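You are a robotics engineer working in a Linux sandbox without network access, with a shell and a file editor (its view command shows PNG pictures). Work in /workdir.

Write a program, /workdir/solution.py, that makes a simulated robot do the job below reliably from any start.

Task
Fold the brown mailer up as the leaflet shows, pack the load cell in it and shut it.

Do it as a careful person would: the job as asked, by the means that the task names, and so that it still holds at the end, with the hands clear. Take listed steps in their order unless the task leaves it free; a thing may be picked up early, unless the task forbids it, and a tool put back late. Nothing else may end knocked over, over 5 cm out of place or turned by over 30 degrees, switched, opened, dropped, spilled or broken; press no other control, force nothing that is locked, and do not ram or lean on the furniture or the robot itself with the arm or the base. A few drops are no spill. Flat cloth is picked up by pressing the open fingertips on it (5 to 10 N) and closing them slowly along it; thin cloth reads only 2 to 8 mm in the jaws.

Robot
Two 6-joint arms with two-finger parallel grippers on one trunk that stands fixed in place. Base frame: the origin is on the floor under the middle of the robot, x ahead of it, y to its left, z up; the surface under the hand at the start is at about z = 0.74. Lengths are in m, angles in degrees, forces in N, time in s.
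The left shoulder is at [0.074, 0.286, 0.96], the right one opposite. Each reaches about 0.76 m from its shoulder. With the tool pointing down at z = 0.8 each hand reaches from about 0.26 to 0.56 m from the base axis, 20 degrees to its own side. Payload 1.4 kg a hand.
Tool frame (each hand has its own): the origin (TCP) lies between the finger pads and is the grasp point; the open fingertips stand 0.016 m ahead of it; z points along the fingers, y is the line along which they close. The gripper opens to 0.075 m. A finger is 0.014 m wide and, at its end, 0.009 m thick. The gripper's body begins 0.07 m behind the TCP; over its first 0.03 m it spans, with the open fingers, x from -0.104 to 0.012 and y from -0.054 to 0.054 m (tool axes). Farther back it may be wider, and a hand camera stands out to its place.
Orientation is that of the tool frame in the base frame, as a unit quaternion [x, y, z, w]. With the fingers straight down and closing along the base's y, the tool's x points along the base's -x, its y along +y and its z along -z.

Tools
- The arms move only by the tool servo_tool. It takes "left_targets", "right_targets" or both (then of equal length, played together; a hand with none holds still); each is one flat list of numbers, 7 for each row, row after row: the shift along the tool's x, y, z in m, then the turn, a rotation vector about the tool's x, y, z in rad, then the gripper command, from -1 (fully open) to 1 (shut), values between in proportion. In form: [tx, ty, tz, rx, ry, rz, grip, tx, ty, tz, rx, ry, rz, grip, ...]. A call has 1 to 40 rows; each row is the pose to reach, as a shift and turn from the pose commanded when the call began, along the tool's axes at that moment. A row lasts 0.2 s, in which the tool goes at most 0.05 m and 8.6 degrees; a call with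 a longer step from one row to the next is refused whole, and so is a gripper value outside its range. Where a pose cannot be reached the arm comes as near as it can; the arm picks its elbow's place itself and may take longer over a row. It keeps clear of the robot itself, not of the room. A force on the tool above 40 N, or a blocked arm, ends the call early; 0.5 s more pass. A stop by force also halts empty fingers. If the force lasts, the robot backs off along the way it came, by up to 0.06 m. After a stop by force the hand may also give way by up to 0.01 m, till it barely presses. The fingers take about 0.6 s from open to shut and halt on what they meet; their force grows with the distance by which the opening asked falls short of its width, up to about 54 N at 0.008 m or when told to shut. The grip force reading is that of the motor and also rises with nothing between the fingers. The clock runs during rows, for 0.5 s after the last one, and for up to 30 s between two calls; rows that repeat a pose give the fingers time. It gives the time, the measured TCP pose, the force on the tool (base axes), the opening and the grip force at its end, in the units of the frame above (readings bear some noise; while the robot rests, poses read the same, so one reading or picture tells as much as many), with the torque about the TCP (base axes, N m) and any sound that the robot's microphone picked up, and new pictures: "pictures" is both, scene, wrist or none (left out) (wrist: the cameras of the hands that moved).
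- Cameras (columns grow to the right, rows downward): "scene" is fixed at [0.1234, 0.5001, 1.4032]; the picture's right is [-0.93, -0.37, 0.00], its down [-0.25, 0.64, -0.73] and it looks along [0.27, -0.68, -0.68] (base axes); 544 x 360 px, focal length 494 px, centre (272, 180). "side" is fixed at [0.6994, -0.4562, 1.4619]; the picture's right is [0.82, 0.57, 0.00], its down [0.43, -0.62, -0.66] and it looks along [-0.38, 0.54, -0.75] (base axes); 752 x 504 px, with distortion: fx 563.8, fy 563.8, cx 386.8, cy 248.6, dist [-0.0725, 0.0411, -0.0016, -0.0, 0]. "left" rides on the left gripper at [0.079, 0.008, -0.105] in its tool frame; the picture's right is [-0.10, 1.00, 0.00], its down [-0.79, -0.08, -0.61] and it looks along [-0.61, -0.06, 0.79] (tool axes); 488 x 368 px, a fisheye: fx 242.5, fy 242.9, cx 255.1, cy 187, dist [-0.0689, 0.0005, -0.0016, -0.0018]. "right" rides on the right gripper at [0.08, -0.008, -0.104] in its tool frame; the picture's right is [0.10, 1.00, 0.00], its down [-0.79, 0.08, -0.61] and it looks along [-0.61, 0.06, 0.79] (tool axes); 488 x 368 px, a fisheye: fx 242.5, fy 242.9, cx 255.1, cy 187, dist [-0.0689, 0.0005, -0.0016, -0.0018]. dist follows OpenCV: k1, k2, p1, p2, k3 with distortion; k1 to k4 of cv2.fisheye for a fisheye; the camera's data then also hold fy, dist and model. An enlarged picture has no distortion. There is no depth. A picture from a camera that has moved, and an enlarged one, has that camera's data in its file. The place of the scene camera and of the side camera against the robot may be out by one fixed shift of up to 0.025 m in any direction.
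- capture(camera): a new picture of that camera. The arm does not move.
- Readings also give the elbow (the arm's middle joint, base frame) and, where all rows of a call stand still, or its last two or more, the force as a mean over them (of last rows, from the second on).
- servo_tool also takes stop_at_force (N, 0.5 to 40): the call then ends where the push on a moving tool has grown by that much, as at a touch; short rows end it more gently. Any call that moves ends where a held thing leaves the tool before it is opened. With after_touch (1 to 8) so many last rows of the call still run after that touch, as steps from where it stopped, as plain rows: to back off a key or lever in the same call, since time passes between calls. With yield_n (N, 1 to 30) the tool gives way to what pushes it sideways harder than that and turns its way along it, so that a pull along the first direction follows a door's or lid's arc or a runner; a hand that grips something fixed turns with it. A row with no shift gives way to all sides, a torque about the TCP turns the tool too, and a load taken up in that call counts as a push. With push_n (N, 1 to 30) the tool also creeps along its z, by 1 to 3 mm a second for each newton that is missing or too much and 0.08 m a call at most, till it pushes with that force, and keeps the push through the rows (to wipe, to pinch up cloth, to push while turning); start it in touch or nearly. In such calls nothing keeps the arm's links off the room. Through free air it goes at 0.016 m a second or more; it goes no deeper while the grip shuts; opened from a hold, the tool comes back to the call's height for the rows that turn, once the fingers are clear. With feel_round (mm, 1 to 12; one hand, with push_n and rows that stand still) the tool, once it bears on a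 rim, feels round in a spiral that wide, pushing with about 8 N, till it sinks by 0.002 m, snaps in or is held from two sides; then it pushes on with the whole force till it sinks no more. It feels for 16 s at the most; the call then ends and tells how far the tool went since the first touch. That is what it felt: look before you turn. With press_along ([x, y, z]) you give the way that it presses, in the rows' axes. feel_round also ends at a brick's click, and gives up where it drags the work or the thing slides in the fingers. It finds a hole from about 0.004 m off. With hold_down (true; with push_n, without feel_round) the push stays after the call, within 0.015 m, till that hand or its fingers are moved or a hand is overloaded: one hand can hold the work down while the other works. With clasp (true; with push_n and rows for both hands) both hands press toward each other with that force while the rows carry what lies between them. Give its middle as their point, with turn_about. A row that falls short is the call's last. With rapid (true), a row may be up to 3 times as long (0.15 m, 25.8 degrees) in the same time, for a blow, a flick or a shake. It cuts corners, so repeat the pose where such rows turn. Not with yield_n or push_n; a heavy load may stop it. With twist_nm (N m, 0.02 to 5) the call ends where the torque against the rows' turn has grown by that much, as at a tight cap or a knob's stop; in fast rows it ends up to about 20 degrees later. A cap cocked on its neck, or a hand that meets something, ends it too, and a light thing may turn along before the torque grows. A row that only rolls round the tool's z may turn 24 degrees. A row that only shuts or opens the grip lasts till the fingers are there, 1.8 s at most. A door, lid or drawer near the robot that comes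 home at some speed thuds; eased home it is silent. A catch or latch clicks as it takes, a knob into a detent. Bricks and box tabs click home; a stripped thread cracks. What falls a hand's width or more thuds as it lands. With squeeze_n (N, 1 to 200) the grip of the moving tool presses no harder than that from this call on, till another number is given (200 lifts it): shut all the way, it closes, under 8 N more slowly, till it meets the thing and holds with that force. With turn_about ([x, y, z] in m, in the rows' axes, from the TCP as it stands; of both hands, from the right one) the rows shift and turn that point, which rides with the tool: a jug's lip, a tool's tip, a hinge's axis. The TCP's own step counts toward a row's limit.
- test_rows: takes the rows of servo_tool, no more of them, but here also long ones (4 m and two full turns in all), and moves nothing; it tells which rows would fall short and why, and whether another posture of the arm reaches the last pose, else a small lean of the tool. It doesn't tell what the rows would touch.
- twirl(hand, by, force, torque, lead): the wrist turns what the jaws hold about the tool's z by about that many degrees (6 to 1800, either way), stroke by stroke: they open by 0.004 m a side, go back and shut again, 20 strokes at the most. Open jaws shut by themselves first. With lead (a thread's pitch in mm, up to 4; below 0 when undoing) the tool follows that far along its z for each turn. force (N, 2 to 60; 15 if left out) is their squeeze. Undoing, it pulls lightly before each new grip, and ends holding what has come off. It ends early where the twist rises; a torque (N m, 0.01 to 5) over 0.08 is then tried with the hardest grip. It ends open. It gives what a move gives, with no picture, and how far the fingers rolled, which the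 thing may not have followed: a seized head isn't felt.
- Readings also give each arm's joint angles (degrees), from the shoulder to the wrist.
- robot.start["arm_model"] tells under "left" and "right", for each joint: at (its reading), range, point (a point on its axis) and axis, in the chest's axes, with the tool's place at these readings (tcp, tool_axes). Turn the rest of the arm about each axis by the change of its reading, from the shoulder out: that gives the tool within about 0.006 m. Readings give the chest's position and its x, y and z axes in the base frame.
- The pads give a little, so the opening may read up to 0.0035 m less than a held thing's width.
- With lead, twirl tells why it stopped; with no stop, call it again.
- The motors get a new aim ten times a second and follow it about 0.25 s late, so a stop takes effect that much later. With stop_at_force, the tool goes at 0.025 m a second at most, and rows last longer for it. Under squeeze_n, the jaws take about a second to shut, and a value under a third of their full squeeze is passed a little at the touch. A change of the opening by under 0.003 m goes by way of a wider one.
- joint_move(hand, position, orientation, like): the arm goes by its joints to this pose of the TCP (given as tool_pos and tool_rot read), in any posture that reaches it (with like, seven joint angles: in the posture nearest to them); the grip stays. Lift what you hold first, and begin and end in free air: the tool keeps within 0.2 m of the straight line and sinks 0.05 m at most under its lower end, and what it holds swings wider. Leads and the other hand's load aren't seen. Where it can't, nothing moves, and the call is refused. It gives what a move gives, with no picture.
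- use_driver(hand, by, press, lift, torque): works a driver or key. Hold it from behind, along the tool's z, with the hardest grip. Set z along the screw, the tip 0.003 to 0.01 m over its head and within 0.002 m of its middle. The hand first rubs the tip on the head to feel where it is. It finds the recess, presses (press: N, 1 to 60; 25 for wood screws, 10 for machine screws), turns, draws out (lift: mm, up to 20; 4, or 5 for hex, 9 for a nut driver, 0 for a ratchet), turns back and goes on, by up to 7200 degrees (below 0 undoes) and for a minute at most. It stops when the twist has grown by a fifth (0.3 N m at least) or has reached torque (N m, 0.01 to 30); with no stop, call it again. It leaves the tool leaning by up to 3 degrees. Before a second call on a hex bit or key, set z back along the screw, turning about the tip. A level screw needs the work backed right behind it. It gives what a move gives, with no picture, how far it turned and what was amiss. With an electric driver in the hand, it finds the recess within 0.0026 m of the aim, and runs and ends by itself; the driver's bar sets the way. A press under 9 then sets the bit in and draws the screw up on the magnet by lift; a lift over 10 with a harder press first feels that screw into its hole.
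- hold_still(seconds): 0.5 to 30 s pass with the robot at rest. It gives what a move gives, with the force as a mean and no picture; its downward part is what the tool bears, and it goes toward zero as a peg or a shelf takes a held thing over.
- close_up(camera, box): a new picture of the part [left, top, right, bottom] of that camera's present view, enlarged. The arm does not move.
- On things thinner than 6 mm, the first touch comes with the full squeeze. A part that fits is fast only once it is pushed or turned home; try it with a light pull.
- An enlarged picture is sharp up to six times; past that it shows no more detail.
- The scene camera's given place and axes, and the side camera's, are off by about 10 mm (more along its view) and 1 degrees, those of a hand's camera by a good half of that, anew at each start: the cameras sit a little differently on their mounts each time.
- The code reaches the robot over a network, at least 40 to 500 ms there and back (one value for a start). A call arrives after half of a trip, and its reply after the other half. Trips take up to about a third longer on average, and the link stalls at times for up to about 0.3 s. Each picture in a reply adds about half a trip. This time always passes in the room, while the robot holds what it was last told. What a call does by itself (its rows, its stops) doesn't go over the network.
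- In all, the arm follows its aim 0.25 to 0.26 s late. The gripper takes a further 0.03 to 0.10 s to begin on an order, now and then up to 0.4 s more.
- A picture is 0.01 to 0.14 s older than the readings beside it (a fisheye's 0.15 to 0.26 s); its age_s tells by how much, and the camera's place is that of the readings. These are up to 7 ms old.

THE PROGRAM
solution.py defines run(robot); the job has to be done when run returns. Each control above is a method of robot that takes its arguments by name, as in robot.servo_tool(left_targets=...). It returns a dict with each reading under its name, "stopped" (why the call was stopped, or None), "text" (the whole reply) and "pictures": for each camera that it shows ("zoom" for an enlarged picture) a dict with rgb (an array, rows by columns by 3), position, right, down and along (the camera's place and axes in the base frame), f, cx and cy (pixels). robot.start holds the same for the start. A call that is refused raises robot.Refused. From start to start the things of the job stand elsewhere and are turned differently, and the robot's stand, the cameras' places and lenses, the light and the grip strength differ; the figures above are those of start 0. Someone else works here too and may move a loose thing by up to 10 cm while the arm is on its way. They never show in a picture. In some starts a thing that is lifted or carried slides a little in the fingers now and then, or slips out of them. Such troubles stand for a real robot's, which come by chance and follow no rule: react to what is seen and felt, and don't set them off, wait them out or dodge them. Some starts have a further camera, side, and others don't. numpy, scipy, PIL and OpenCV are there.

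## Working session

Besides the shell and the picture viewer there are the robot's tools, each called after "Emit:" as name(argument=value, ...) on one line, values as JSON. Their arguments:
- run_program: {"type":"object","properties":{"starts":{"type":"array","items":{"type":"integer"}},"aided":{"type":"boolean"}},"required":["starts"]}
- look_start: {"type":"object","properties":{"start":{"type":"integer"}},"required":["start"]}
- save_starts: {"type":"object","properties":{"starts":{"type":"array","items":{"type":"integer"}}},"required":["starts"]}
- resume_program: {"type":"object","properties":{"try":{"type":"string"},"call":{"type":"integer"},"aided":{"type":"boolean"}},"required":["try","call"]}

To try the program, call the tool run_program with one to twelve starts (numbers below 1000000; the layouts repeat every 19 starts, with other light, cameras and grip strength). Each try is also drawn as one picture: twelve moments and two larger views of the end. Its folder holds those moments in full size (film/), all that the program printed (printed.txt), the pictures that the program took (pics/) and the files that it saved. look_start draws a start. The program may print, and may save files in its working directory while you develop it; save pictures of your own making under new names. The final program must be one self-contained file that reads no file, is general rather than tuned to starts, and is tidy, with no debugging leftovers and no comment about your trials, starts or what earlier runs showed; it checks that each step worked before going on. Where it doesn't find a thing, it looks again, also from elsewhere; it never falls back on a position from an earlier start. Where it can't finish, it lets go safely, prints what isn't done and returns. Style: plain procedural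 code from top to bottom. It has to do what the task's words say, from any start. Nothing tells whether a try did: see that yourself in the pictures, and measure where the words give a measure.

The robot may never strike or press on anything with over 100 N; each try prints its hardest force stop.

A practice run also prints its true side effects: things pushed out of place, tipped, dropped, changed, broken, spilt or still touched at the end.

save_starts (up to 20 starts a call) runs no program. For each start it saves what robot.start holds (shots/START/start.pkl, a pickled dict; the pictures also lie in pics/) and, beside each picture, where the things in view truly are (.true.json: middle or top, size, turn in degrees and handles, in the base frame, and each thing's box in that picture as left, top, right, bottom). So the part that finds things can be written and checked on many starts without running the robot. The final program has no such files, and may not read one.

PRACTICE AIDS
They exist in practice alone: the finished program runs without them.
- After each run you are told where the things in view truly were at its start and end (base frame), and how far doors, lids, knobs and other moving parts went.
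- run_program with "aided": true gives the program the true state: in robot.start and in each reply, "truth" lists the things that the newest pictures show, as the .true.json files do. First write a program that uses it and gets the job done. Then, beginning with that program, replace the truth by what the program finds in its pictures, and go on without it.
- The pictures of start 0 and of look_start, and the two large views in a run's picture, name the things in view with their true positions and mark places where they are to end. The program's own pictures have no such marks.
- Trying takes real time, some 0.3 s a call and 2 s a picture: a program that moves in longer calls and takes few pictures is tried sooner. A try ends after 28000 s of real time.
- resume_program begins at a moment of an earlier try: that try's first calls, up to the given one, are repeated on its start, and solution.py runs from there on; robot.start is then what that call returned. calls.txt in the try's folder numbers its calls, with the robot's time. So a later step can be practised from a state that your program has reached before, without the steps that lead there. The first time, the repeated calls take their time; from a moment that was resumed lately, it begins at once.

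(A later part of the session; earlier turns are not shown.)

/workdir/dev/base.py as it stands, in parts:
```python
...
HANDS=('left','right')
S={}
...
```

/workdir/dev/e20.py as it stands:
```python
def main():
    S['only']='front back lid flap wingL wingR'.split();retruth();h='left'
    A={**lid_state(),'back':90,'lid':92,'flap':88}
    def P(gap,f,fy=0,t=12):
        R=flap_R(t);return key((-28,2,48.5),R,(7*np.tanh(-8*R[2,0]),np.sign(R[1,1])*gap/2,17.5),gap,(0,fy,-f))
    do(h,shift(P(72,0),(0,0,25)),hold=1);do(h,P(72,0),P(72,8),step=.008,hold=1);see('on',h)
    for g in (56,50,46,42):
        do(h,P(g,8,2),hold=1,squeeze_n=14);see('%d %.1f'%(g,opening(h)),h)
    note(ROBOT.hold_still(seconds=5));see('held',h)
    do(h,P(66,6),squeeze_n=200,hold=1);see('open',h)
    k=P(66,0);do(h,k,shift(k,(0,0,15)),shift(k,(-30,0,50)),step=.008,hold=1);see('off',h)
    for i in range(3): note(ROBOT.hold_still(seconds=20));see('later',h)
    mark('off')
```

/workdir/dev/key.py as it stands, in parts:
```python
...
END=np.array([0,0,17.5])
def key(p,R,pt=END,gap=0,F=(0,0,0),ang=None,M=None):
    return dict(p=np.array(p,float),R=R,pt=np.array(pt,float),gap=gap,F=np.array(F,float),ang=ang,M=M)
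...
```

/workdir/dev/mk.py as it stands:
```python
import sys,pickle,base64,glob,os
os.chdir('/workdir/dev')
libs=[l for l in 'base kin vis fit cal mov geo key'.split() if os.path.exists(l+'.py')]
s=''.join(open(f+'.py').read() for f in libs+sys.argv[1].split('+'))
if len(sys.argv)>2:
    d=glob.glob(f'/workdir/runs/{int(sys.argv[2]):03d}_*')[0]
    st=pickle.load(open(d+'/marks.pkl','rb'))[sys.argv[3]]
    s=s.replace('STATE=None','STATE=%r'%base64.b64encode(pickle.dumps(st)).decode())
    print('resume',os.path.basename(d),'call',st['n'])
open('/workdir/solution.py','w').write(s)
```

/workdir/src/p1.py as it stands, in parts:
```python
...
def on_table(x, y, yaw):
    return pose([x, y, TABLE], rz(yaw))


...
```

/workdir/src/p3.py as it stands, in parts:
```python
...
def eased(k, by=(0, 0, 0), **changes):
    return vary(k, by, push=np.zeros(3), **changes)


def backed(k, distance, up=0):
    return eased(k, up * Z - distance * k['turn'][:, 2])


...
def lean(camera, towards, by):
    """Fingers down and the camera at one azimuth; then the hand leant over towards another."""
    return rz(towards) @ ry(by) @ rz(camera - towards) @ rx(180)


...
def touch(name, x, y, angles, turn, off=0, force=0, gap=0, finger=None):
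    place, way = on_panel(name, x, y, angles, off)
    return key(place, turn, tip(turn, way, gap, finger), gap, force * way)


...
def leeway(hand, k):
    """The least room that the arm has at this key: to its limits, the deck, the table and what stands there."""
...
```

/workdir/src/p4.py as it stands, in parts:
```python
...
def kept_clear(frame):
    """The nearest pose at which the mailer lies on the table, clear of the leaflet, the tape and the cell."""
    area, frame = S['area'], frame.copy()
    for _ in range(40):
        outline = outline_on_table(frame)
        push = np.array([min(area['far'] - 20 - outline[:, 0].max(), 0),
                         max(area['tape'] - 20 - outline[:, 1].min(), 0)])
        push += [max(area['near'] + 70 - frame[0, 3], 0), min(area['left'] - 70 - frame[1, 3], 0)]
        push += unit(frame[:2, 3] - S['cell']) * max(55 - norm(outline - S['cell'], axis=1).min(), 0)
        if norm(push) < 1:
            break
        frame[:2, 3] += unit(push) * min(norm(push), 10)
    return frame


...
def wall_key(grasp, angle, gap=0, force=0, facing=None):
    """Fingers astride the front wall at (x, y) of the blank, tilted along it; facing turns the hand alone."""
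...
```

```bash
cd /workdir; cat src/harness.py mk.py dev/dry2.py last.sh sheet.py
```

```text
# ================================================================ development harness
import pickle, base64, copy, traceback, time, os
np.set_printoptions(suppress=True, linewidth=200, precision=1)
STATE = None
UNTIL = None
TXT = open('out.txt', 'a')
LOG, MARKS, LOOKS, TRUTH, N = [], {}, [], {}, [-1]
def say(*a): print(*a, file=TXT, flush=True)
def print_(*a): say('>>', N[0], *a)
def tang():
    out = {}
    for n, t in TRUTH.items():
        if 'now' in t and n.startswith('brown'):
            w = n.split()[2:]; s = {'left': 'L', 'right': 'R'}.get(w[0], ''); k = ' '.join(w[1:] if s else w)
            out[{'front wall': 'front', 'back wall': 'back', 'lid': 'lid', 'tuck flap': 'flap', 'outer wall': 'outer', 'wall top': 'top', 'inner wall': 'inner', 'front ear': 'frontear', 'back ear': 'backear', 'lid wing': 'wing'}[k] + s] = t['now']
    return out
def tpose():
    t = TRUTH.get('brown mailer')
    return None if t is None else np.array([t['centre'][0] * 1000, t['centre'][1] * 1000, t['yaw']])
def small(r):
    r = {k: v for k, v in r.items() if k not in ('arm_model', 'text')}
    r['pictures'] = {c: {**p, 'rgb': cv2.imencode('.png', p['rgb'])[1].tobytes()} for c, p in (r.get('pictures') or {}).items()}
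    return r
def state(): return copy.deepcopy({k: (v if k != 'reply' else {a: b for a, b in v.items() if a not in ('pictures', 'arm_model')}) for k, v in S.items() if k != 'robot'})
class Spy:
    def __init__(s, robot): s.r = robot; s.Refused = robot.Refused; s.start = robot.start
    def __getattr__(s, name):
        def call(**k):
            stack = [f.name for f in traceback.extract_stack()[:-1] if f.name not in ('play', 'move', 'run', 'attempt', 'travel', 'move_both', '<module>', '<lambda>', 'look_', 'wrapped') and f.filename == __file__ ][-3:]
            try: r = getattr(s.r, name)(**k)
            except s.Refused as e: say('   refused', name, stack, e); raise
            N[0] += 1
            for t in r.get('truth') or []: TRUTH[t['name']] = t
            LOG.append((N[0], stack, small(r), dict(S['aim'])))
            for a, b in r.items():
                if not a.startswith(('left_', 'right_', 'chest', 'text', 'clock', 'truth', 'pictures', 'stopped in', 'stops so')) and b and 'joints allow' not in a or 'leant' in a:
                    say('  !', N[0], stack[-1:], a[:60], str(b)[:110])
            return r
        return call
def draw(view, rgb, frame, angles):
    im = (255 * (rgb[..., ::-1] / 255.) ** .75).astype(np.uint8).copy()
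    F = placed_panels(inv(camera_pose(view)) @ frame, angles); P = place_points(F, FINE_RIM[0], FINE_RIM[2])
    for u in project(view['lens'], P[first_hit(F, P, [0]) > .97]) * 16: cv2.circle(im, tuple(np.int32(u).tolist()), 10, (0, 0, 255), -1, cv2.LINE_AA, 4)
    return im
_look, _fine, _cell, _cal = look, fine_fit, look_for_cell, solve_calibration
SHARE = []
def fine_fit(*a, **k):
    out = _fine(*a, **k); SHARE.append(out[2]); return out
def look(hand, slack=10):
    before = state(); SHARE.clear(); n0 = N[0]
    try: view = _look(hand, slack)
    finally: LOOKS.append((n0 + 1, hand, slack, before, copy.deepcopy(TRUTH)))
    T, t = tang(), tpose(); A = S['angles']
    d = '' if t is None else planar(S['mailer']) - t
    if t is not None: d[2] = wrap(d[2])
    names = [n for n in A if n in before['unsure'] or abs(A[n] - T.get(n, A[n])) > 8 or n in ('front', 'back') and A[n]]
    say(f'  {N[0]} look {hand[0]}', np.round(planar(S['mailer'])).astype(int), d, ' '.join(f"{n}={A[n]:.0f}/{T.get(n, -99):.0f}" for n in names), 'q', *['%.2f' % s for s in SHARE])
    cv2.imwrite(f'look{N[0]:03d}.jpg', draw(view, S['reply']['pictures'][hand]['rgb'], S['mailer'], A))
    return view
def look_for_cell(*a, **k):
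    _cell(*a, **k); t = TRUTH.get('load cell')
    say(f'  {N[0]} cell', S['cell'], '' if t is None else S['cell'] - np.array(t['centre'][:2]) * 1000)
def solve_calibration(s):
    out = _cal(s); say('  cal', len(s), 'worst %.1f' % out[3], *out[1].values(), 'q', min(SHARE)); return out
def run(robot):
    global print
    print = print_
    os.makedirs('.', exist_ok=True)
    spy = Spy(robot); first = 0
    if STATE:
        st, N[0], first, T = pickle.loads(base64.b64decode(STATE)); S.update(st); S['robot'] = spy; TRUTH.update(T)
    else:
        for t in robot.start.get('truth') or []: TRUTH[t['name']] = t
        begin(spy); LOG.append((-1, [], small(robot.start), dict(S['aim']))); N[0] = 0
    try:
        for index, (name, step) in list(enumerate(STEPS))[first:]:
            MARKS[index] = (state(), N[0], index, copy.deepcopy(TRUTH))
            if index == UNTIL: break
            say('==', index, name, 'call', N[0], 't', S['reply']['clock'], {k: int(v) for k, v in S['area'].items()} if index == 2 else '')
            if not attempt(name, step): say('FAILED', index); break
        else: stand_back(); say('DONE t', S['reply']['clock'])
    except Exception:
        say('CRASH', '\n'.join(l for l in traceback.format_exc().split('\n')[-7:]))
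    finally:
        pickle.dump(LOG, open('log.pkl', 'wb')); pickle.dump(MARKS, open('marks.pkl', 'wb')); pickle.dump(LOOKS, open('looks.pkl', 'wb'))
# mk.py [clean] [until=N] [from=RUN:STEP] [extra=file]
import sys,pickle,base64,glob
s=''.join(open(f'/workdir/src/p{i}.py').read() for i in (1,2,3,4));a=dict((x.split('=')+[1])[:2] for x in sys.argv[1:])
if 'clean' not in a:
    s+=open('/workdir/src/harness.py').read()
    if 'until' in a: s=s.replace('UNTIL = None','UNTIL = '+a['until'])
    if 'from' in a:
        r,k=a['from'].split(':');d=glob.glob(f'/workdir/runs/{int(r):03d}_*')[0];m=pickle.load(open(d+'/marks.pkl','rb'))[int(k)]
        s=s.replace('STATE = None','STATE = %r'%base64.b64encode(pickle.dumps(m)).decode());print('resume',d.split('/')[-1],'call',m[1])
    if 'extra' in a: s+=open(a['extra']).read()
compile(s,'solution.py','exec');open('/workdir/solution.py','w').write(s)
import sys,time,traceback
for f in 'p1 p2 p3 p4'.split(): exec(compile(open(f'/workdir/src/{f}.py').read(),f,'exec'))
np.set_printoptions(suppress=True,linewidth=200,precision=0)
L={0:(294,-34,-102,368,-214,0,0),1:(427,62,29,379,-207,100,50),2:(384,-75,-61,345,-251,50,0),3:(433,135,-142,408,-113,50,100),4:(444,128,168,586,2,100,100),5:(508,215,-124,585,-58,150,200),6:(283,232,-118,393,-57,0,150),7:(331,88,-96,330,-127,0,150),8:(351,118,-61,596,8,100,100),9:(247,26,-53,415,-170,0,0),10:(400,43,-73,547,-141,50,100),11:(316,95,161,406,-132,0,50),12:(390,60,-1,379,-176,100,50),13:(402,144,158,577,-107,100,150),14:(245,207,-67,437,-1,0,200),15:(331,99,-65,564,11,50,150),16:(356,103,-56,463,-94,50,100),17:(491,187,132,590,-86,100,200),18:(419,126,-120,665,-32,150,150)}
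def arm_balls(h,T):
    q=inverse(h,T)[0];R=rz(SIDE[h]*q[0]);p=shoulder(h)+R@[20,0,0];P=[]
    for a,link in zip(q[1:4],LINKS): R=R@ry(a);p=p+R@link;P.append(p)
    return np.array([*np.linspace(P[0],P[1],7),P[2]+R@[-65,0,0],P[2]+R@[-50,0,-45]])
def dense(T,gap):
    c=hand_corners(T,gap);return ((c[:,:,None]+c[:,None])/2)[:,np.triu_indices(8)[0],np.triu_indices(8)[1]].reshape(-1,3)
class Fake:
    class Refused(Exception): pass
    def __init__(s,lay):
        s.T={h:pose([280,-SIDE[h]*200,970],lean(180,0,0)) for h in HANDS};s.g={h:75 for h in HANDS};s.lay=lay;s.worst={};s.n=0;s.rows=0
    def r(s):
        r={'stopped':None,'clock':0,'pictures':{h:None for h in HANDS}}
        for h in HANDS:
            r[h+'_tool_pos']=s.T[h][:3,3]/1000;r[h+'_tool_rot']=Rotation.from_matrix(s.T[h][:3,:3]).as_quat();r[h+'_opening']=s.g[h]/1000
            if s.g[h]<.1:
                st=s.stack();r[h+'_opening']=(52 if 'carry_cell' in st else 9 if 'tuck_side' in st else 5 if 'fold_wing' in st else 2)/1000
        return r
    def stack(s): return [f.name for f in traceback.extract_stack() if f.filename in('p3','p4') and f.name not in('play','move','move_both','attempt','<lambda>')]
    def rec(s,n,v,h):
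        if v<s.worst.get(n,(1e9,))[0]: s.worst[n]=(v,h[0]+':'+'/'.join(s.stack()[-3:]))
    def servo_tool(s,**k):
        rows={h:np.reshape(k[h+'_targets'],(-1,7)) for h in HANDS if h+'_targets' in k};A=dict(s.T);dx,dy=s.lay[5:];s.n+=1
        for i in range(len(list(rows.values())[0])):
            s.rows+=1
            for h,R in rows.items():
                T=A[h]@pose(R[i,:3]*1000,spin(np.degrees(R[i,3:6])));D=inv(s.T[h])@T
                assert norm(D[:3,3])<49.9 and norm(spin_of(D[:3,:3]))<8.55,(D,s.stack())
                same=np.allclose(T,s.T[h]);s.T[h]=T;s.g[h]=37.5*(1-R[i,6])
                if same: continue
                P=dense(T,s.g[h]);B=arm_balls(h,T);o=OTHER[h];OB=arm_balls(o,s.T[o])
                s.rec('reach',inverse(h,T)[1],h)
                s.rec('deck',min(box_distance(P,*DECK),box_distance(B,*DECK)-42),h)
                neck=np.array([[385+dx,-477+dy,822],[415+dx,-337+dy,748]]),np.array([[30,30,83],[24,24,8]])
                s.rec('neck',min(box_distance(P,*neck),box_distance(B,*neck)-42),h)
                s.rec('leaflet',(620+dx+.3*(P[:,2]-740)-P[:,0]).min(),h)
                s.rec('hands',min(box_distance(apply(inv(s.T[o]),P),*hand_boxes(s.g[o])),box_distance(apply(inv(T),dense(s.T[o],s.g[o])),*hand_boxes(s.g[h])),box_distance(apply(inv(s.T[o]),B),*hand_boxes(75))-42,box_distance(apply(inv(T),OB),*hand_boxes(75))-42,norm(B[:,None]-OB,axis=2).min()-84),h)
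                st=s.stack()
                if 'carry_cell' not in st and 'cell' in S: s.rec('cell',box_distance(P,np.array([[*S['cell'],758]]),np.array([[26,26,18]])) if 'shut_lid' not in st and 'square_front' not in st else 99,h)
                if st[-1]=='travel' and S['mailer'] is not None:
                    C=place_points(placed_panels(S['mailer'],S['angles']),COARSE_RIM[0],COARSE_RIM[2]);s.rec('card',box_distance(apply(inv(T),C),*hand_boxes(s.g[h])),h)
        return s.r()
    def hold_still(s,**k): return s.r()
    def joint_move(s,hand,position,orientation): s.T[hand]=pose(np.array(position)*1000,Rotation.from_quat(orientation).as_matrix());return s.r()
make_view=lambda h,p:{'hand':h}
def rough_fit(v,f,a,*_):
    a=dict(a)
    if 30<a['front']<40: a['front']=36
    return f,a
fine_fit=lambda v,f,a,*_,**k:(f,a,1)
find_disc=lambda *a:(S['cell'],1)
find_blank=lambda v:(S['mailer'],1)
camera_pose=lambda v:np.eye(4)
solve_calibration=lambda s:(S['mailer'],S['offsets'],S['mounts'],0)
find_work_area=lambda v:S['area']
NOTES=[]
def spy(name,f):
    g=globals()[name]
    def w(*a,**k):
        out=g(*a,**k);NOTES.append(f(a,out));return out
    globals()[name]=w
spy('slide_within_reach',lambda a,o:'slide');spy('wedge_edge',lambda a,o:f'wedge{a[0][0]}');spy('lever_wall',lambda a,o:'lev');spy('carry_cell',lambda a,o:'cell')
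spy('grip_wall',lambda a,o:f'grip{a[0][0]}{a[1][2]}/{a[2]:.0f}' if abs(a[1][2])!=48 else '')
def dry(i,lay):
    R=Fake(lay);x,y,yaw,cx,cy,dx,dy=lay;S.clear();NOTES.clear();t0=time.time()
    S.update(robot=R,reply=R.r(),mailer=on_table(x,y,yaw),angles=dict.fromkeys(PANELS,0),unsure={},holds={},aim=dict(R.T),gap=dict(R.g),offsets={h:np.zeros(6) for h in HANDS},cell=np.array([cx,cy]),area=dict(near=160+dx,far=620+dx,left=222+dy,tape=-250+dy))
    S['mounts']={h:pose([79,0,-105]) for h in HANDS}
    for name,step in STEPS:
        try: step()
        except Trouble as e: NOTES.append(f'\n   FAIL {name}: {e} '+'/'.join(f'{f.name}:{f.lineno}' for f in traceback.extract_tb(e.__traceback__)[1:]));break
    print(i,planar(S['mailer']),R.n,'calls',R.rows,'rows','%.0fs'%(time.time()-t0),*[n for n in NOTES if n])
    print('    ',*[f'{n}={v:.0f}({w})' for n,(v,w) in R.worst.items() if v<(2 if n=='reach' else 12)],flush=True)
if __name__=='__main__':
    for i in [int(a) for a in sys.argv[1:]] or L: dry(i,L[i])
#!/bin/bash
# last.sh [n last pics] [cols] [width]
d=$(ls -d runs/0* | tail -1); cat $d/out.txt | cut -c1-260
[ -n "$1" ] && python3 sheet.py pics/a.png ${2:-4} ${3:-366} $(ls $d/pics/*.png | tail -$1)
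date +%T
import cv2,glob,numpy as np,sys,os
# usage: sheet.py out cols width files...
out,cols,w=sys.argv[1],int(sys.argv[2]),int(sys.argv[3]); fs=sys.argv[4:]
ims=[]
h=None
for f in fs:
    im=cv2.imread(f)
    if h is None: h=int(im.shape[0]*w/im.shape[1])
    im=cv2.resize(im,(w,h),interpolation=cv2.INTER_AREA)
    g=float(os.environ.get('G',0.75)); im=(255*(im/255.)**g).astype(np.uint8)
    cv2.putText(im,os.path.basename(f)[:-4],(4,16),0,0.5,(0,255,255),1); ims.append(im)
while len(ims)%cols: ims.append(np.zeros_like(ims[0]))
cv2.imwrite(out,np.vstack([np.hstack(ims[i:i+cols]) for i in range(0,len(ims),cols)]))
```

```bash
cd /workdir; python3 - <<'E'
import re
s=open('src/p4.py').read()
s=s.replace("""max(area['tape'] - 20 - outline[:, 1].min(), 0)])""","""max(area['tape'] - 20 - outline[:, 1].min(), 0)], float)""")
open('src/p4.py','w').write(s)
E
(timeout 560 python3 dev/dry2.py 10 0 1 2 3 4 5 6 7 8 > /tmp/a.txt 2>&1 &) ; timeout 560 python3 dev/dry2.py 9 11 12 13 14 15 16 17 18 >/tmp/b.txt 2>&1; sleep 20; cat /tmp/a.txt /tmp/b.txt
```

```text
10 [420. 120.   0.] 81 calls 586 rows 13s cell slide wedgel lev lev gripl0/66 
   FAIL raise the back wall: the left hand cannot reach raise_back_wall:319/travel:174
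     deck=3(l:raise_front_wall/wedge_edge)
0 [ 294.  -34. -102.] 35 calls 309 rows 10s cell 
   FAIL raise the front wall: there is no place to work the front wall raise_front_wall:185/w:63/slide_within_reach:106
     deck=-0(r:set_cell_aside/carry_cell)
1 [420.  70. -90.] 306 calls 2261 rows 27s cell wedgel lev lev gripr-25/66 gripr0/64 gripl-25/63 cell
     deck=9(r:raise_back_wall/carry_to) hands=-34(r:close_right_side/seat_tab)
2 [420.  20. -90.] 315 calls 2255 rows 32s cell slide wedgel lev lev gripl0/66 gripr0/64 gripl0/93 cell
     hands=-26(r:close_right_side/seat_tab)
3 [420. 120.  -0.] 91 calls 745 rows 15s cell slide wedgel lev lev gripl0/66 gripl0/86 
   FAIL raise the back wall: the left hand cannot reach raise_back_wall:319/travel:174
     deck=-11(l:raise_front_wall/wedge_edge)
4 [420. 120.   0.] 81 calls 654 rows 13s cell wedgel lev lev gripl0/66 gripl0/86 
   FAIL raise the back wall: the left hand cannot reach raise_back_wall:319/travel:174
     reach=1(l:raise_back_wall/carry_to)
5 [440. 220.   0.] 72 calls 561 rows 12s slide wedgel lev lev gripl0/76 
   FAIL raise the back wall: the left hand cannot reach raise_back_wall:319/travel:174
     reach=0(l:raise_front_wall/wedge_edge) deck=-14(l:raise_front_wall/wedge_edge)
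6 [420. 170.  -0.] 81 calls 686 rows 13s cell slide wedgel lev lev gripl0/76 
   FAIL raise the back wall: the left hand cannot reach raise_back_wall:319/travel:174
     deck=-21(l:raise_front_wall/wedge_edge)
7 [420. 170.  -0.] 81 calls 725 rows 15s cell slide wedgel lev lev gripl0/76 
   FAIL raise the back wall: the left hand cannot reach raise_back_wall:319/travel:174
     deck=-24(l:look/snapshot/travel) hands=7(r:set_cell_aside/carry_cell)
8 [420. 120.   0.] 72 calls 544 rows 11s cell wedgel lev lev gripl0/76 
   FAIL raise the back wall: the left hand cannot reach raise_back_wall:319/travel:174
     deck=-1(l:raise_front_wall/wedge_edge)
9 [420.  20. -90.] 322 calls 2264 rows 33s cell slide slide wedgel lev lev gripl0/76 gripr0/64 gripl0/93 cell
     reach=1(l:raise_front_wall/slide_within_reach) deck=0(l:raise_front_wall/slide_within_reach) hands=-26(r:close_right_side/seat_tab)
11 [420.  70. -90.] 326 calls 2344 rows 33s cell slide wedgel lev lev gripl0/66 gripr0/66 gripr0/64 gripl-25/63 cell
     deck=10(l:carry_to) hands=-34(r:close_right_side/seat_tab)
12 [420.  70. -90.] 306 calls 2264 rows 33s cell wedgel lev lev gripr0/66 gripr0/64 gripl-25/63 cell
     deck=10(l:carry_to) hands=-34(r:close_right_side/seat_tab)
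13 [420. 170.   0.] 72 calls 594 rows 12s wedgel lev lev gripl0/66 gripl0/86 
   FAIL raise the back wall: the left hand cannot reach raise_back_wall:319/travel:174
     reach=1(l:raise_back_wall/carry_to)
14 [420. 220.   0.] 88 calls 643 rows 13s cell slide slide wedgel lev lev gripl0/76 
   FAIL raise the back wall: the left hand cannot reach raise_back_wall:319/travel:174
     deck=4(l:raise_front_wall/wedge_edge)
15 [420. 170.   0.] 81 calls 558 rows 11s cell slide wedgel lev lev gripl0/76 
   FAIL raise the back wall: the left hand cannot reach raise_back_wall:319/travel:174
     reach=1(l:raise_back_wall/carry_to) deck=7(l:raise_front_wall/wedge_edge)
16 [420. 120.   0.] 72 calls 547 rows 11s cell wedgel lev lev gripl0/76 
   FAIL raise the back wall: the left hand cannot reach raise_back_wall:319/travel:174
     deck=6(l:raise_front_wall/wedge_edge)
17 [420. 220.   0.] 72 calls 540 rows 11s wedgel lev lev gripl0/96 gripl0/86 
   FAIL raise the back wall: the left hand cannot reach raise_back_wall:319/travel:174
    
18 [440. 170.   0.] 81 calls 608 rows 14s cell slide wedgel lev lev gripl0/66 
   FAIL raise the back wall: the left hand cannot reach raise_back_wall:319/travel:174
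     deck=-22(l:raise_front_wall/wedge_edge)
```

```bash
cd /workdir; cat dev/key.py | head -120; wc -l dev/s*.py; grep -n "^def " dev/s[1-7].py
```

```text
# ---- keyframes in the mailer's frame (mm)
END=np.array([0,0,17.5])
def key(p,R,pt=END,gap=0,F=(0,0,0),ang=None,M=None):
    return dict(p=np.array(p,float),R=R,pt=np.array(pt,float),gap=gap,F=np.array(F,float),ang=ang,M=M)
def corner(R,n,gap=0):
    """The point of the fingertips that leads when the hand moves along n."""
    d=R.T@n;return np.array([7*np.tanh(8*d[0]),(7.5+gap/2)*np.tanh(8*d[1]),17.5])
def lean(cam,az,by):
    """Fingers down, camera towards azimuth cam, then the hand leant over towards azimuth az."""
    return rv(np.radians(by)*np.array([-np.sin(np.radians(az)),np.cos(np.radians(az)),0]))@rz(cam-180)@R0
def on(panel,u,v,ang,w=-1.4):
    F=frames(ang)[panel];return apply(F,mm(u,v,w))*1000,F[:3,2]
def touch(panel,u,v,ang,R,off=0,f=0,gap=0):
    p,n=on(panel,u,v,ang,-1.4-off);return key(p,R,corner(R,n,gap),gap,f*n,dict(ang))
def shift(k,d,**kw): return {**k,'p':k['p']+d,**kw}
def back_off(k,d,**kw): return shift(k,-d*k['R'][:,2],**{'F':np.zeros(3),**kw})
def pinch(panel,u,v,ang,d,side,gap=0,F=(0,0,0)):
    """Fingers astride a panel, pointing along azimuth d of the flat blank."""
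    P=frames(ang)[panel];z=P[:3,:3]@rz(d)[:,0];y=side*P[:3,2]
    return key(apply(P,mm(u,v,0))*1000,np.stack([np.cross(y,z),y,z],1),END,gap,F,dict(ang))
def press(x,y,R,f=14): return key((x,y,2.8),R,corner(R,[0,0,-1]),0,(0,0,-f))
def world(k):
    return (S['M'] if k['M'] is None else k['M'])@pose(mm(*k['p'])-k['R']@mm(*k['pt']),k['R'])
def command(h,k):
    M=S['M'] if k['M'] is None else k['M']
    q,m=ik(h,world(k));q=q-S['dq'][h]+np.degrees(jac(h,q,k['pt']).T@(M[:3,:3]@k['F'])/STIFF);C=fk(h,q)
    if ik(h,C)[1]<0.5 or m<-5: raise RuntimeError(f'out of reach {h} {q} {k["p"]}')
    return C,grip_for(k['gap'])
def do(h,*keys,**kw): return go(h,*[command(h,k) for k in keys],**kw)
def do2(L,R,**kw): return go2([command('left',k) for k in L],[command('right',k) for k in R],**kw)
def flat(x,y,yaw): return pose([x,y,.74],rz(yaw))
def check(h,keys,other=None,ang={},each=False):
    worst={};o=HANDS[h=='left']
    for i,k in enumerate(keys):
        H={h:(world(k),grip_for(k['gap']))}
        if other: H[o]=(world(other),grip_for(other['gap']))
        c=clear(H,S['M'] if k['M'] is None else k['M'],k['ang'] or ang)
        if each: print(i,c)
        for n,v in c.items():
            m=n[:2] if '_' in n else n
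            if v<worst.get(m,(1e9,))[0]: worst[m]=(v,n,i)
    return ' '.join(f'{n}={v}@{i}' for v,n,i in worst.values())
def state(tag='',h=None,pt=END):
    t=S['truth']['brown mailer']
    say(tag,'t',S['last']['clock'],*([h[0],where(h,pt),'F',force(h,pt)] if h else []),'|',' '.join(('%s=%.1f' if S.get('only') else '%s=%.0f')%(k,v) for k,v in tang().items() if abs(v)>2 and (not S.get('only') or k in S['only'])),'|',t['centre'],t['yaw'],t['tilt'])
def peek(tag='',h=None,cam='side',move=True):
    snap(cam,0.2)
    if move: retruth()
    state(tag,h)
   54 dev/s1.py
   18 dev/s2.py
   36 dev/s3.py
   83 dev/s4.py
   52 dev/s5.py
   29 dev/s6.py
   35 dev/s7.py
  307 total
dev/s1.py:1:def resync(h,T):
dev/s1.py:4:def retruth():
dev/s1.py:6:def gauge(): return flat(.4024,.0348,-74.24)@np.linalg.inv(flat(.4,.043,-73))
dev/s1.py:7:def slide(h,goal,N=5):
dev/s1.py:15:def spin(h,by,N=12):
dev/s1.py:22:def stroke(h,x,lean,w=62,press=22,y0=-98,sq=20,ws=(50,47,44,41,39)):
dev/s1.py:39:def stroke2(h,x,th0,lean=40,last=10,press=16):
dev/s1.py:53:def wall_pose(h,x,th,r,F=(0,0,0),sg=-1,lean=None):
dev/s2.py:1:def crush(h,x,th0,target,lam=40,press=18,dmax=50,wait=0):
dev/s3.py:1:def back_keys(x=0):
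dev/s3.py:8:def planar(M): return np.array([M[0,3],M[1,3],np.degrees(np.arctan2(M[1,0],M[0,0]))])
dev/s3.py:9:def carry(h,goal,x=22,side=1,d=90,now=None,th=88):
dev/s3.py:20:def park(h): go(h,pose([0.29,SIGN[h]*0.26,0.95],R0))
dev/s3.py:21:def back_op():
dev/s4.py:2:def other(h): return HANDS[h=='left']
dev/s4.py:3:def mirrored(s,az): return az if s>0 else 180-az
dev/s4.py:4:def wall_hold(h,a=90,gap=0,f=3,x=35,tilt=45,v=-74):
dev/s4.py:6:def ear_keys(h,wall,ang,to=155):
dev/s4.py:12:def side_R(s,out,front): return rx(front)@ry(s*out)@rz(-90-180)@R0
dev/s4.py:13:def side_keys(h,ang,y=-8,front=35):
dev/s4.py:19:def straddle_keys(h,ang,y=-8,front=35):
dev/s4.py:25:def free(k,**kw): return {**k,'F':np.zeros(3),**kw}
dev/s4.py:26:def see(tag,h=None,pt=END,move=False):
dev/s4.py:30:def take_wall(h):
dev/s4.py:35:def drop_wall(h):
dev/s4.py:38:def fold_ear(h,wall):
dev/s4.py:43:def move_held(h,k,goal):
dev/s4.py:46:def tilted(s,a):
dev/s4.py:48:def roll_keys(h,ang,y=-6,front=30,u=162):
dev/s4.py:57:def eye_key(h,p,target,up):
dev/s4.py:61:def zoom_at(h,p,r):
dev/s4.py:64:def fold_side(h):
dev/s4.py:82:def lid_hold(h,back,lid=0,gap=0,x=45,v=135,tilt=50):
dev/s5.py:1:def wall_hold(h,a=90,gap=0,f=3,x=31,tilt=48,v=-80):
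dev/s5.py:3:def ear_keys(h,wall,ang,to=155):
dev/s5.py:9:def fold_ear(h,wall):
dev/s5.py:14:def let_go(h,k):
dev/s5.py:16:def handover(h):
dev/s5.py:21:def side_pinch(h,out,gap,z=14,f=0,x=76,y=1,front=38):
dev/s5.py:23:def pull_back(h,b,l=0,off=0,f=0):
dev/s5.py:26:def go_under(h,hold):
dev/s5.py:33:def take_front(h,a,v=-80):
dev/s5.py:38:def tuck_side(h,ks):
dev/s5.py:43:def seat(h):
dev/s5.py:51:def off_side(h):
dev/s6.py:1:def unit(v): return np.array(v,float)/np.linalg.norm(v)
dev/s6.py:2:def hinge(name,ang,along):
dev/s6.py:7:def jaws(e,n,toward,tilt):
dev/s6.py:11:def wing_R(h,ang):
dev/s6.py:16:def curl(name,ang,along,R,steps,r=30):
dev/s6.py:24:def clamp(name,ang,along,R,gap,depth=22,back=0,F=(0,0,0),a=170):
dev/s6.py:27:def flat_hold(h,ang,gap=0,f=0):
dev/s6.py:29:def cell_key(p,R,gap): return key(p,R,(0,0,2),gap)
dev/s7.py:1:def lid_state():
dev/s7.py:4:def fold_wing(h,A,sq=50):
dev/s7.py:11:def off_wing(h,A):
dev/s7.py:15:def enter(h,k):
dev/s7.py:17:def flap_R(t): return rx(t)@lean(180,180,30)
dev/s7.py:18:def vee(A,t,r=28,f=1.5,open_by=0):
dev/s7.py:26:def flap_pinch(A,a,gap=0,r=10,tilt=30,F=(0,0,0)):
dev/s7.py:29:def wrench(h,pt=END):
dev/s7.py:33:def lid_press(A,t,gap,f,v=152):
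```

```bash
cd /workdir; cat dev/s3.py dev/s5.py dev/s6.py dev/s7.py | cut -c1-330
```

```text
def back_keys(x=0):
    R=lean(180,90,62);P=lambda r,a,R=R:key((x,44+r*np.cos(np.radians(a)),r*np.sin(np.radians(a))),R,(0,-7.5,17.5),ang={'back':a})
    up=[P(149,12),P(148,25),P(147,40),P(145,55),P(143,70),P(141,85),P(139,100),P(137,112)]
    down=[P(139,100),P(140,85),P(138,70),P(120,66),P(90,63),P(60,58),P(42,54)]
    R=lean(180,90,50)
    over=[touch('back',x,86,{'back':b},lean(180,90,l),f=f) for b,l,f in ((70,60,2),(85,55,3),(100,50,3.5),(110,45,4),(120,40,4),(128,35,4))]
    return up,down,over
def planar(M): return np.array([M[0,3],M[1,3],np.degrees(np.arctan2(M[1,0],M[0,0]))])
def carry(h,goal,x=22,side=1,d=90,now=None,th=88):
    now=tang()['front'] if now is None else now
    P=lambda a,gap,f=0:pinch('front',x,-66,{'front':a},d,side,gap,(0,0,-f))
    a0=max(now,55);first={**P(now,26),'R':P(max(now+10,46),0)['R']}
    do(h,back_off(first,55),first,P(a0,26)if 0 else {**first,'R':P(a0,0)['R']})
    do(h,{**first,'R':P(a0,0)['R'],'gap':0},squeeze_n=40)
    ks=[P(a,0,2) for a in np.linspace(a0,th,4)];A=planar(S['M']);D=np.array(goal)-A;D[2]=(D[2]+180)%360-180
    ks+=[{**P(th,0,1),'M':flat(*(A+u*D))} for u in np.linspace(0,1,12)]
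    do(h,*ks,step=.02,turn=6,hold=1);S['M']=flat(*goal)
    k=shift(P(th,74),(0,-12,0));do(h,shift(P(th,36),(0,-6,0)),k,step=.004,squeeze_n=200)
    do(h,back_off(k,60))
def park(h): go(h,pose([0.29,SIGN[h]*0.26,0.95],R0))
def back_op():
    R=lean(180,90,50);H=lean(180,-90,40);a=tang()['front']
    p,_=on('front',20,-84,{'front':a},1.4);U=lean(180,-90,15)
    do2([key((0,262,60),R),key((0,262,10),R)],[key(p+[0,0,40],U),key(p+[0,0,6],U)])
    p=np.array([20,-78,4.])
    do('right',key(p,U,corner(U,[0,0,-1]),F=(0,0,-1.5)),step=.01,hold=1);peek('tilt','right',move=False)
    do('left',key((0,192,14),R));peek('under','left',move=False)
    do('right',key(p+[0,0,40],U),step=.01);do('right',key(p+[0,0,60],U),key((0,-22,70),H));peek('let go')
    k=press(0,-22,H,20)
    do('right',shift(k,(0,0,25),F=np.zeros(3)));do('right',shift(k,0,F=np.zeros(3)),k,step=.008,hold=1);peek('hold','right',move=False);mark('backhold')
    ks=back_keys()
    for part in (ks[:3],ks[3:7],ks[7:]):
        do('left',*part,step=.015,hold=1);peek(part[-1]['ang'],'left',move=False)
    note(ROBOT.hold_still(seconds=10))
    do('left',*[shift(k,0,F=np.zeros(3)) for k in ks[:5:-1]],back_off(ks[6],50))
    do('right',shift(k,0,F=np.zeros(3)),back_off(k,90));peek('back done');mark('back')
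def wall_hold(h,a=90,gap=0,f=3,x=31,tilt=48,v=-80):
    s=SIDE[h];return pinch('front',s*x,v,{'front':a},90+s*tilt,-s,gap,(0,0,-f))
def ear_keys(h,wall,ang,to=155):
    s=SIDE[h];name=wall[0]+'ear'+TAG[h];A=lambda a:{**ang,name:a};L=lambda c,az,by:lean(mirrored(s,c),mirrored(s,az),by)
    if wall=='front':
        return [touch(name,s*99,-63,A(0),L(-20,-10,46),12)]+[touch(name,s*99,-63,A(a),L(-20,-10,46),f=1.5) for a in np.linspace(10,to,9)]
    R=lambda a:L(np.interp(a,[0,50],[-75,-90]),np.interp(a,[10,60],[0,-60]),45)
    return [touch(name,s*99,68,A(0),R(0),18)]+[touch(name,s*99,68,A(a),R(a),f=1.5) for a in np.linspace(10,to,9)]
def fold_ear(h,wall):
    ks=ear_keys(h,wall,tang());s=SIDE[h]
    do(h,shift(ks[0],(s*50,0,60)),shift(ks[0],(s*30,0,8)),ks[0])
    do(h,*ks[1:],step=.012,hold=6);see(wall+' ear',h,ks[-1]['pt'])
    do(h,*[free(k) for k in ks[-1:3:-2]],shift(free(ks[4]),(s*40,0,40)));see('  rest',h)
def let_go(h,k):
    k=free(k);do(h,k,hold=1);k={**k,'gap':22};do(h,k,squeeze_n=200);do(h,back_off(k,25),shift(back_off(k,50),(0,0,40)))
def handover(h):
    o=other(h);k=wall_hold(h,88,0,0);w=shift(k,(0,-3,0),gap=30)
    do(h,shift(back_off(w,50),(0,0,50)),shift(back_off(w,20),(0,0,15)),hold=1);do(h,w,step=.008,hold=1)
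    do(h,k,squeeze_n=45,hold=1);see('both %.1f'%opening(h),h);assert opening(h)>1
    let_go(o,S['held']);S['held']={**wall_hold(h),'M':S['M']};do(h,S['held']);see('handed',h,move=True)
def side_pinch(h,out,gap,z=14,f=0,x=76,y=1,front=38):
    s=SIDE[h];return key((s*x,y,z),side_R(s,out,front),(0,s*np.sign(side_R(s,0,front)[0,1])*gap/2,17.5),gap,(0,0,-f))
def pull_back(h,b,l=0,off=0,f=0):
    s=SIDE[h];R=lean(mirrored(s,0),mirrored(s,-15),60);sg=np.sign(R[1,1])
    p,n=on("flap",s*42,200,{'back':b,'lid':l},-1.4-off);return key(p,R,(0,sg*37,17.5),74,f*n,{'back':b,'lid':l})
def go_under(h,hold):
    o=other(h);s=SIDE[h];ks=roll_keys(h,{**tang(),'front':76});R=ks[0]['R'];pt=corner(R,[0,0,-1])
    do(h,key((s*215,-8,80),R,pt),key((s*205,-8,4),R,pt))
    do(o,hold,{**hold,'M':tilted(s,8)},hold=1);see("tilted",h)
    do(h,key((s*166,-8,4),R,pt))
    play({o:path(o,[command(o,hold)],.01),h:path(h,[command(h,ks[0])],.01)})
    return ks
def take_front(h,a,v=-80):
    k={**wall_hold(h,a,0,0,v=v),'R':wall_hold(h,max(a+6,65))['R']};w={**k,'gap':30}
    do(h,shift(back_off(w,50),(0,0,50)),shift(back_off(w,20),(0,0,15)),hold=1);do(h,w,step=.008,hold=1)
    do(h,k,squeeze_n=45,hold=1);see('took %.1f'%opening(h),h)
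    S['held']={**wall_hold(h,91,v=v),'M':S['M']};do(h,S['held'],step=.008,turn=4,hold=2);see('up',h)
def tuck_side(h,ks):
    P=lambda *a,**k:side_pinch(h,*a,**k)
    do(h,*ks[4:9],step=.008,hold=1);see('over',h)
    do(h,P(28,46,13,2,front=32,y=-3),P(15,42,13,2,front=35,y=-1),P(5,38,14,1),step=.008,turn=4,hold=2);see('down %.1f'%opening(h),h)
    do(h,P(0,13,14,0,76),step=.004,hold=1);do(h,P(0,0,14,0,69.7),hold=1,squeeze_n=10);see('shut %.1f'%opening(h),h)
def seat(h):
    s=SIDE[h];p=where(h);p[0]=s*69.7
    P=lambda out,f=0:key(p,side_R(s,out,38),END,0,(0,0,-f))
    do(h,P(0,5),step=.01,hold=1,squeeze_n=12)
    for a in (7,10,13):
        r=do(h,P(-a,5),turn=2,hold=2);see('rolled %d %.1f'%(a,opening(h)),h)
        if 'heard' in r: break
    do(h,P(0,3),turn=3,hold=1);return P(0,3)
def off_side(h):
    k=side_pinch(h,0,0,14,0,69.7);do(h,k,hold=1);k=side_pinch(h,0,26,14,0,82.7);do(h,k,squeeze_n=200);do(h,shift(k,(0,-10,50)),step=.015);do(h,shift(k,(SIDE[h]*40,-30,100)))
def unit(v): return np.array(v,float)/np.linalg.norm(v)
def hinge(name,ang,along):
    """Point on the hinge of a lid panel, the way the unbent panel points and the way it folds."""
    P=frames({**ang,name:0})[name];_,pt,ax,_=PANELS[name]
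    p=(pt[0],along) if ax[0]==0 else (along,pt[1])
    return apply(P,mm(*p,0))*1000,P[:3,:3]@np.cross([*ax,0],[0,0,-1]),P[:3,2]
def jaws(e,n,toward,tilt):
    """Fingers pointing against e and closing along n, leant (camera first) by tilt to the side toward."""
    t=np.cross(e,n);t*=np.sign(t@toward)
    z=-(e*np.cos(np.radians(tilt))+t*np.sin(np.radians(tilt)));return z,t
def wing_R(h,ang):
    tilt=38 if h=='left' else 20
    s=SIDE[h];K,e,n=hinge('wing'+TAG[h],ang,0);up=np.cross(e,n);up*=np.sign(up[2])
    z=-(e*np.cos(np.radians(tilt))+up*np.sin(np.radians(tilt)));x=-(up+z*np.sin(np.radians(tilt)));x=unit(x)
    return np.stack([x,np.cross(z,x),z],1)
def curl(name,ang,along,R,steps,r=30):
    K,e,n=hinge(name,ang,along);side=np.sign(R[:,1]@n);ks=[]
    for a,gap,off,f in steps:
        c,s=np.cos(np.radians(a)),np.sin(np.radians(a));m=c*n-s*e;d=R.T@m
        pt=(7*np.tanh(8*d[0]),side*(gap/2+3.75+3.75*np.tanh(8*d[1]*side)),17.5)
        ks.append(key(K+r*(c*e+s*n)-(1.4+off)*m,R,pt,gap,f*m,{**ang,name:a}))
    return ks
CURL=[(0,0,12,0),(10,0,0,1),(30,10,0,2),(50,30,0,2),(70,44,0,2),(90,44,0,2),(110,40,0,2),(130,32,0,2)]
def clamp(name,ang,along,R,gap,depth=22,back=0,F=(0,0,0),a=170):
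    K,e,n=hinge(name,ang,along);side=np.sign(R[:,1]@n)
    return key(K-depth*e-(1.4+back)*n,R,(0,-side*gap/2,17.5),gap,F,{**ang,name:a})
def flat_hold(h,ang,gap=0,f=0):
    R=wing_R(h,ang);K,e,n=hinge('wing'+TAG[h],ang,130);return key(K-18*e,R,END,gap,(0,0,-f),dict(ang))
def cell_key(p,R,gap): return key(p,R,(0,0,2),gap)
def lid_state():
    t=tang();return {**{n+s:90 for n in('bear','fear','outer','top','inner') for s in 'LR'},'front':t['front'],'back':t['back'],'lid':t['lid']}
CURL=[(0,0,12,0),(10,0,0,1),(30,10,0,2.5),(50,30,0,3),(70,44,0,3),(90,44,0,3),(110,42,0,3),(130,38,0,3)]
def fold_wing(h,A,sq=50):
    s=SIDE[h];n='wing'+TAG[h];R=wing_R(h,A);ks=curl(n,A,136,R,CURL)
    do(h,shift(ks[0],(s*45,0,40)),shift(ks[0],(s*30,0,5)),hold=1);do(h,ks[0],step=.01)
    do(h,*ks[1:4],step=.01,hold=1);see('50',h);do(h,*ks[4:6],step=.01,hold=1);see('90',h);do(h,*ks[6:],step=.01,hold=1);see('130',h)
    k=clamp(n,A,134,R,20,30,F=(-s*2,0,0));do(h,k,step=.008,hold=1);see('150',h)
    k=clamp(n,A,134,R,0,30,-2.8);do(h,k,squeeze_n=sq,hold=2);see('clamped %.1f'%opening(h),h)
    return k
def off_wing(h,A):
    n='wing'+TAG[h];R=wing_R(h,A);do(h,clamp(n,A,134,R,52,30,4),squeeze_n=200,hold=1);k=clamp(n,A,136,R,52,-40,4);do(h,k,step=.012);see('off',h)
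    do(h,shift(k,(SIDE[h]*30,0,50)))

def enter(h,k):
    C,g=command(h,k);resync(h,C)
def flap_R(t): return rx(t)@lean(180,180,30)
def vee(A,t,r=28,f=1.5,open_by=0):
    """Fingers astride lid and flap: front finger on the flap, rear finger on the lid."""
    R=flap_R(t);K,e,n=hinge('flap',A,-5);a=np.radians(A['flap']);m=np.cos(a)*n-np.sin(a)*e
    P=K+r*(np.cos(a)*e+np.sin(a)*n)-1.4*m;side=np.sign(R[:,1]@n)
    cr=np.array([7*np.tanh(8*(R.T@n)[0]),0,0]);cf=np.array([7*np.tanh(8*(R.T@m)[0]),0,0])
    gap=-((K-1.4*n-P-R@(cr-cf))@n)/abs(R[:,1]@n)
    rear=P+R@(cr-cf)-side*gap*R[:,1];gap+=open_by
    return key(rear,R,cr+[0,-side*gap/2,17.5],gap,f*n,dict(A))
def flap_pinch(A,a,gap=0,r=10,tilt=30,F=(0,0,0)):
    B={**A,'flap':a};P=frames(B)['flap'];R=rx(A['back']+A['lid']+a-90)@lean(180,180,tilt)
    return key(apply(P,mm(-5,177.6+r,0))*1000,R,END,gap,F,B)
def wrench(h,pt=END):
    q=ik(h,reading(h))[0];tau=STIFF*np.radians(ik(h,S['cmd'][h])[0]-q);T=fk(h,q)
    Jw=np.array([Rot.from_matrix(fk(h,q+np.eye(6)[k]*1e-3)[:3,:3]@T[:3,:3].T).as_rotvec() for k in range(6)]).T/np.radians(1e-3)
    w=np.linalg.solve(np.r_[jac(h,q,pt),Jw].T,tau);R=S['M'][:3,:3].T;return R@w[:3],R@w[3:]*100
def lid_press(A,t,gap,f,v=152):
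    R=flap_R(t);P,n=on('lid',-5,v,A);side=np.sign(R[1,1]);d=R.T@n
    return key(P,R,(7*np.tanh(8*d[0]),side*(gap/2+3.75+3.75*np.tanh(8*d[1]*side)),17.5),gap,f*n,dict(A))
```

```bash
cd /workdir; cat > dev/t2.py <<'E'
import sys
sys.argv=sys.argv[:1]
exec(open('/workdir/dev/dry2.py').read().split("if __name__")[0])
S.update(mailer=on_table(0,0,0),offsets={h:np.zeros(6) for h in HANDS},area=dict(near=160,far=720,left=222,tape=-350))
def keys():
    under=lean(180,90,50);turn = lean(180, -90, 40)
    press = key((0, -22, CARD), turn, tip(turn, -Z), 0, -20 * Z)
    def behind(radius, angle): return key((0, 44 + radius * cos(angle), radius * sin(angle)), lean(180, 90, 62), (0, -7.5, END[2]))
    over = [touch('back', 0, 86, {'back': angle}, lean(180, 90, by), force=force) for angle, by, force in ((70, 60, 2), (128, 35, 4))]
    Lk=[key((0, 262, 90), under),key((0, 262, 10), under),behind(149,12),behind(140,70),behind(137,112),behind(42,54),*over,backed(over[0], 130, 90)]
    g=(22,-66,0,1)
    Rk=[press,eased(press,(0,-10,90)),wall_key(g,35),wall_key(g,65,40),backed(wall_key(g,65,40),50,50)]
    return Lk,Rk
for yaw in (15,0,-15,-30,-45):
    print('yaw',yaw)
    for x in (340,380,420,460,500):
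        out=[]
        for y in (-60,-20,20,60,100,140,180):
            S['mailer']=on_table(x,y,yaw);a,b=keys()
            ra=[leeway('left',k) for k in a];rb=[leeway('right',k) for k in b]
            out.append('%4d(%d)/%4d(%d)'%(min(ra),np.argmin(ra),min(rb),np.argmin(rb)))
        print(x,*out)
E
python3 dev/t2.py; grep -n "carry(\|flat(" dev/e1[0-9].py dev/e20.py | head -20 | cut -c1-200
```

```text
yaw 15
340  -22(1)/  21(2)  -22(1)/  21(2)  -22(1)/  21(2)  -22(1)/  21(2)  -18(2)/  21(2)  -17(5)/  21(2)  -17(5)/  21(2)
380  -21(1)/  21(2)  -21(1)/  21(2)  -21(1)/  21(2)  -21(1)/  21(2)   -8(2)/  21(2)   -1(2)/  15(4)    4(8)/ -87(4)
420   13(1)/  21(2)   13(1)/  21(2)   13(1)/  21(2)   13(1)/  21(2)   19(2)/ -51(4)   19(2)/-140(4)    4(8)/-244(4)
460   19(2)/ -21(2)   19(2)/ -38(4)   19(2)/ -85(4)   19(2)/-147(4)   19(2)/-222(4)   19(2)/-311(4)    0(8)/-415(4)
500   19(2)/-217(2)   19(2)/-223(4)   19(2)/-270(4)   19(2)/-332(4)   19(2)/-407(4)   19(2)/-497(4)   -8(8)/-601(4)
yaw 0
340   19(2)/  21(2)   19(2)/  21(2)   19(2)/  21(2)   19(2)/  21(2)    4(8)/  21(2)  -19(8)/  21(2)  -41(8)/  21(2)
380   19(2)/  21(2)   19(2)/  21(2)   19(2)/  21(2)   19(2)/  21(2)   -2(8)/  21(2)  -28(8)/  21(2)  -54(8)/  21(2)
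420   19(2)/  21(2)   19(2)/  21(2)   19(2)/  21(2)   14(8)/  21(2)  -15(8)/  21(2)  -44(8)/  21(2)  -84(0)/  -4(4)
460   19(2)/  21(2)   19(2)/  21(2)   19(2)/  21(2)   -3(8)/  21(2)  -37(8)/  17(4)  -81(8)/ -63(4) -164(0)/-158(4)
500   19(2)/  21(2)   19(2)/   9(4)    0(8)/ -29(4)  -47(8)/ -83(4) -115(0)/-150(4) -216(0)/-232(4) -329(0)/-327(4)
yaw -15
340   19(2)/   0(0)   14(8)/   0(0)  -10(8)/   0(0)  -33(8)/   0(0)  -54(8)/   0(0)  -76(8)/   0(0) -102(8)/   0(0)
380   16(8)/  21(2)  -10(8)/  21(2)  -35(8)/  21(2)  -60(8)/  21(2)  -87(8)/  21(2) -134(8)/  21(2) -232(0)/  21(2)
420  -28(0)/  21(2)  -62(8)/  21(2)  -93(8)/  21(2) -149(0)/  21(2) -223(0)/  21(2) -310(0)/  21(2) -411(0)/  21(2)
460 -192(0)/  21(2) -230(0)/  21(2) -279(0)/  21(2) -341(0)/  21(2) -416(0)/  21(2) -503(0)/  21(2) -604(0)/  21(2)
500 -397(0)/  21(2) -435(0)/  21(2) -485(0)/  21(2) -547(0)/  21(2) -622(0)/  21(2) -710(0)/   0(4) -811(0)/ -93(3)
yaw -30
340 -111(0)/ -22(2) -124(0)/ -22(2) -150(0)/ -22(2) -188(0)/ -22(2) -239(0)/ -22(2) -304(0)/ -22(2) -383(0)/ -22(2)
380 -312(0)/  14(2) -325(0)/  14(2) -351(0)/  14(2) -389(0)/  14(2) -441(0)/  14(2) -506(0)/  14(2) -585(0)/  14(2)
420 -528(0)/  21(2) -541(0)/  21(2) -566(0)/  21(2) -605(0)/  21(2) -657(0)/  21(2) -722(0)/  21(2) -801(0)/  21(2)
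460 -758(0)/  21(2) -770(0)/  21(2) -796(0)/  21(2) -835(0)/  21(2) -887(0)/  21(2) -952(0)/  21(2) -1032(0)/  21(2)
500 -1002(0)/  21(2) -1015(0)/  21(2) -1040(0)/  21(2) -1079(0)/  21(2) -1131(0)/  21(2) -1197(0)/  21(2) -1277(0)/  21(2)
yaw -45
340 -590(0)/ -22(2) -571(0)/ -22(2) -566(0)/ -22(2) -573(0)/ -22(2) -595(0)/ -22(2) -630(0)/ -22(2) -680(0)/ -22(2)
380 -823(0)/  -5(2) -804(0)/  -5(2) -798(0)/  -5(2) -805(0)/  -5(2) -827(0)/  -5(2) -862(0)/  -5(2) -912(0)/  -5(2)
420 -1069(0)/  21(2) -1050(0)/  21(2) -1044(0)/  21(2) -1052(0)/  21(2) -1073(0)/  21(2) -1109(0)/  21(2) -1158(0)/  21(2)
460 -1330(0)/  21(2) -1311(0)/  21(2) -1305(0)/  21(2) -1313(0)/  21(2) -1334(0)/  21(2) -1370(0)/  21(2) -1419(0)/  21(2)
500 -1606(0)/  21(2) -1586(0)/  21(2) -1580(0)/  21(2) -1588(0)/  21(2) -1610(0)/  21(2) -1645(0)/  21(2) -1695(0)/  21(2)
dev/e14.py:3:    carry('right',(.39,.07,-62),x=22,side=1);see('carried','right',move=True);mark('II')
```

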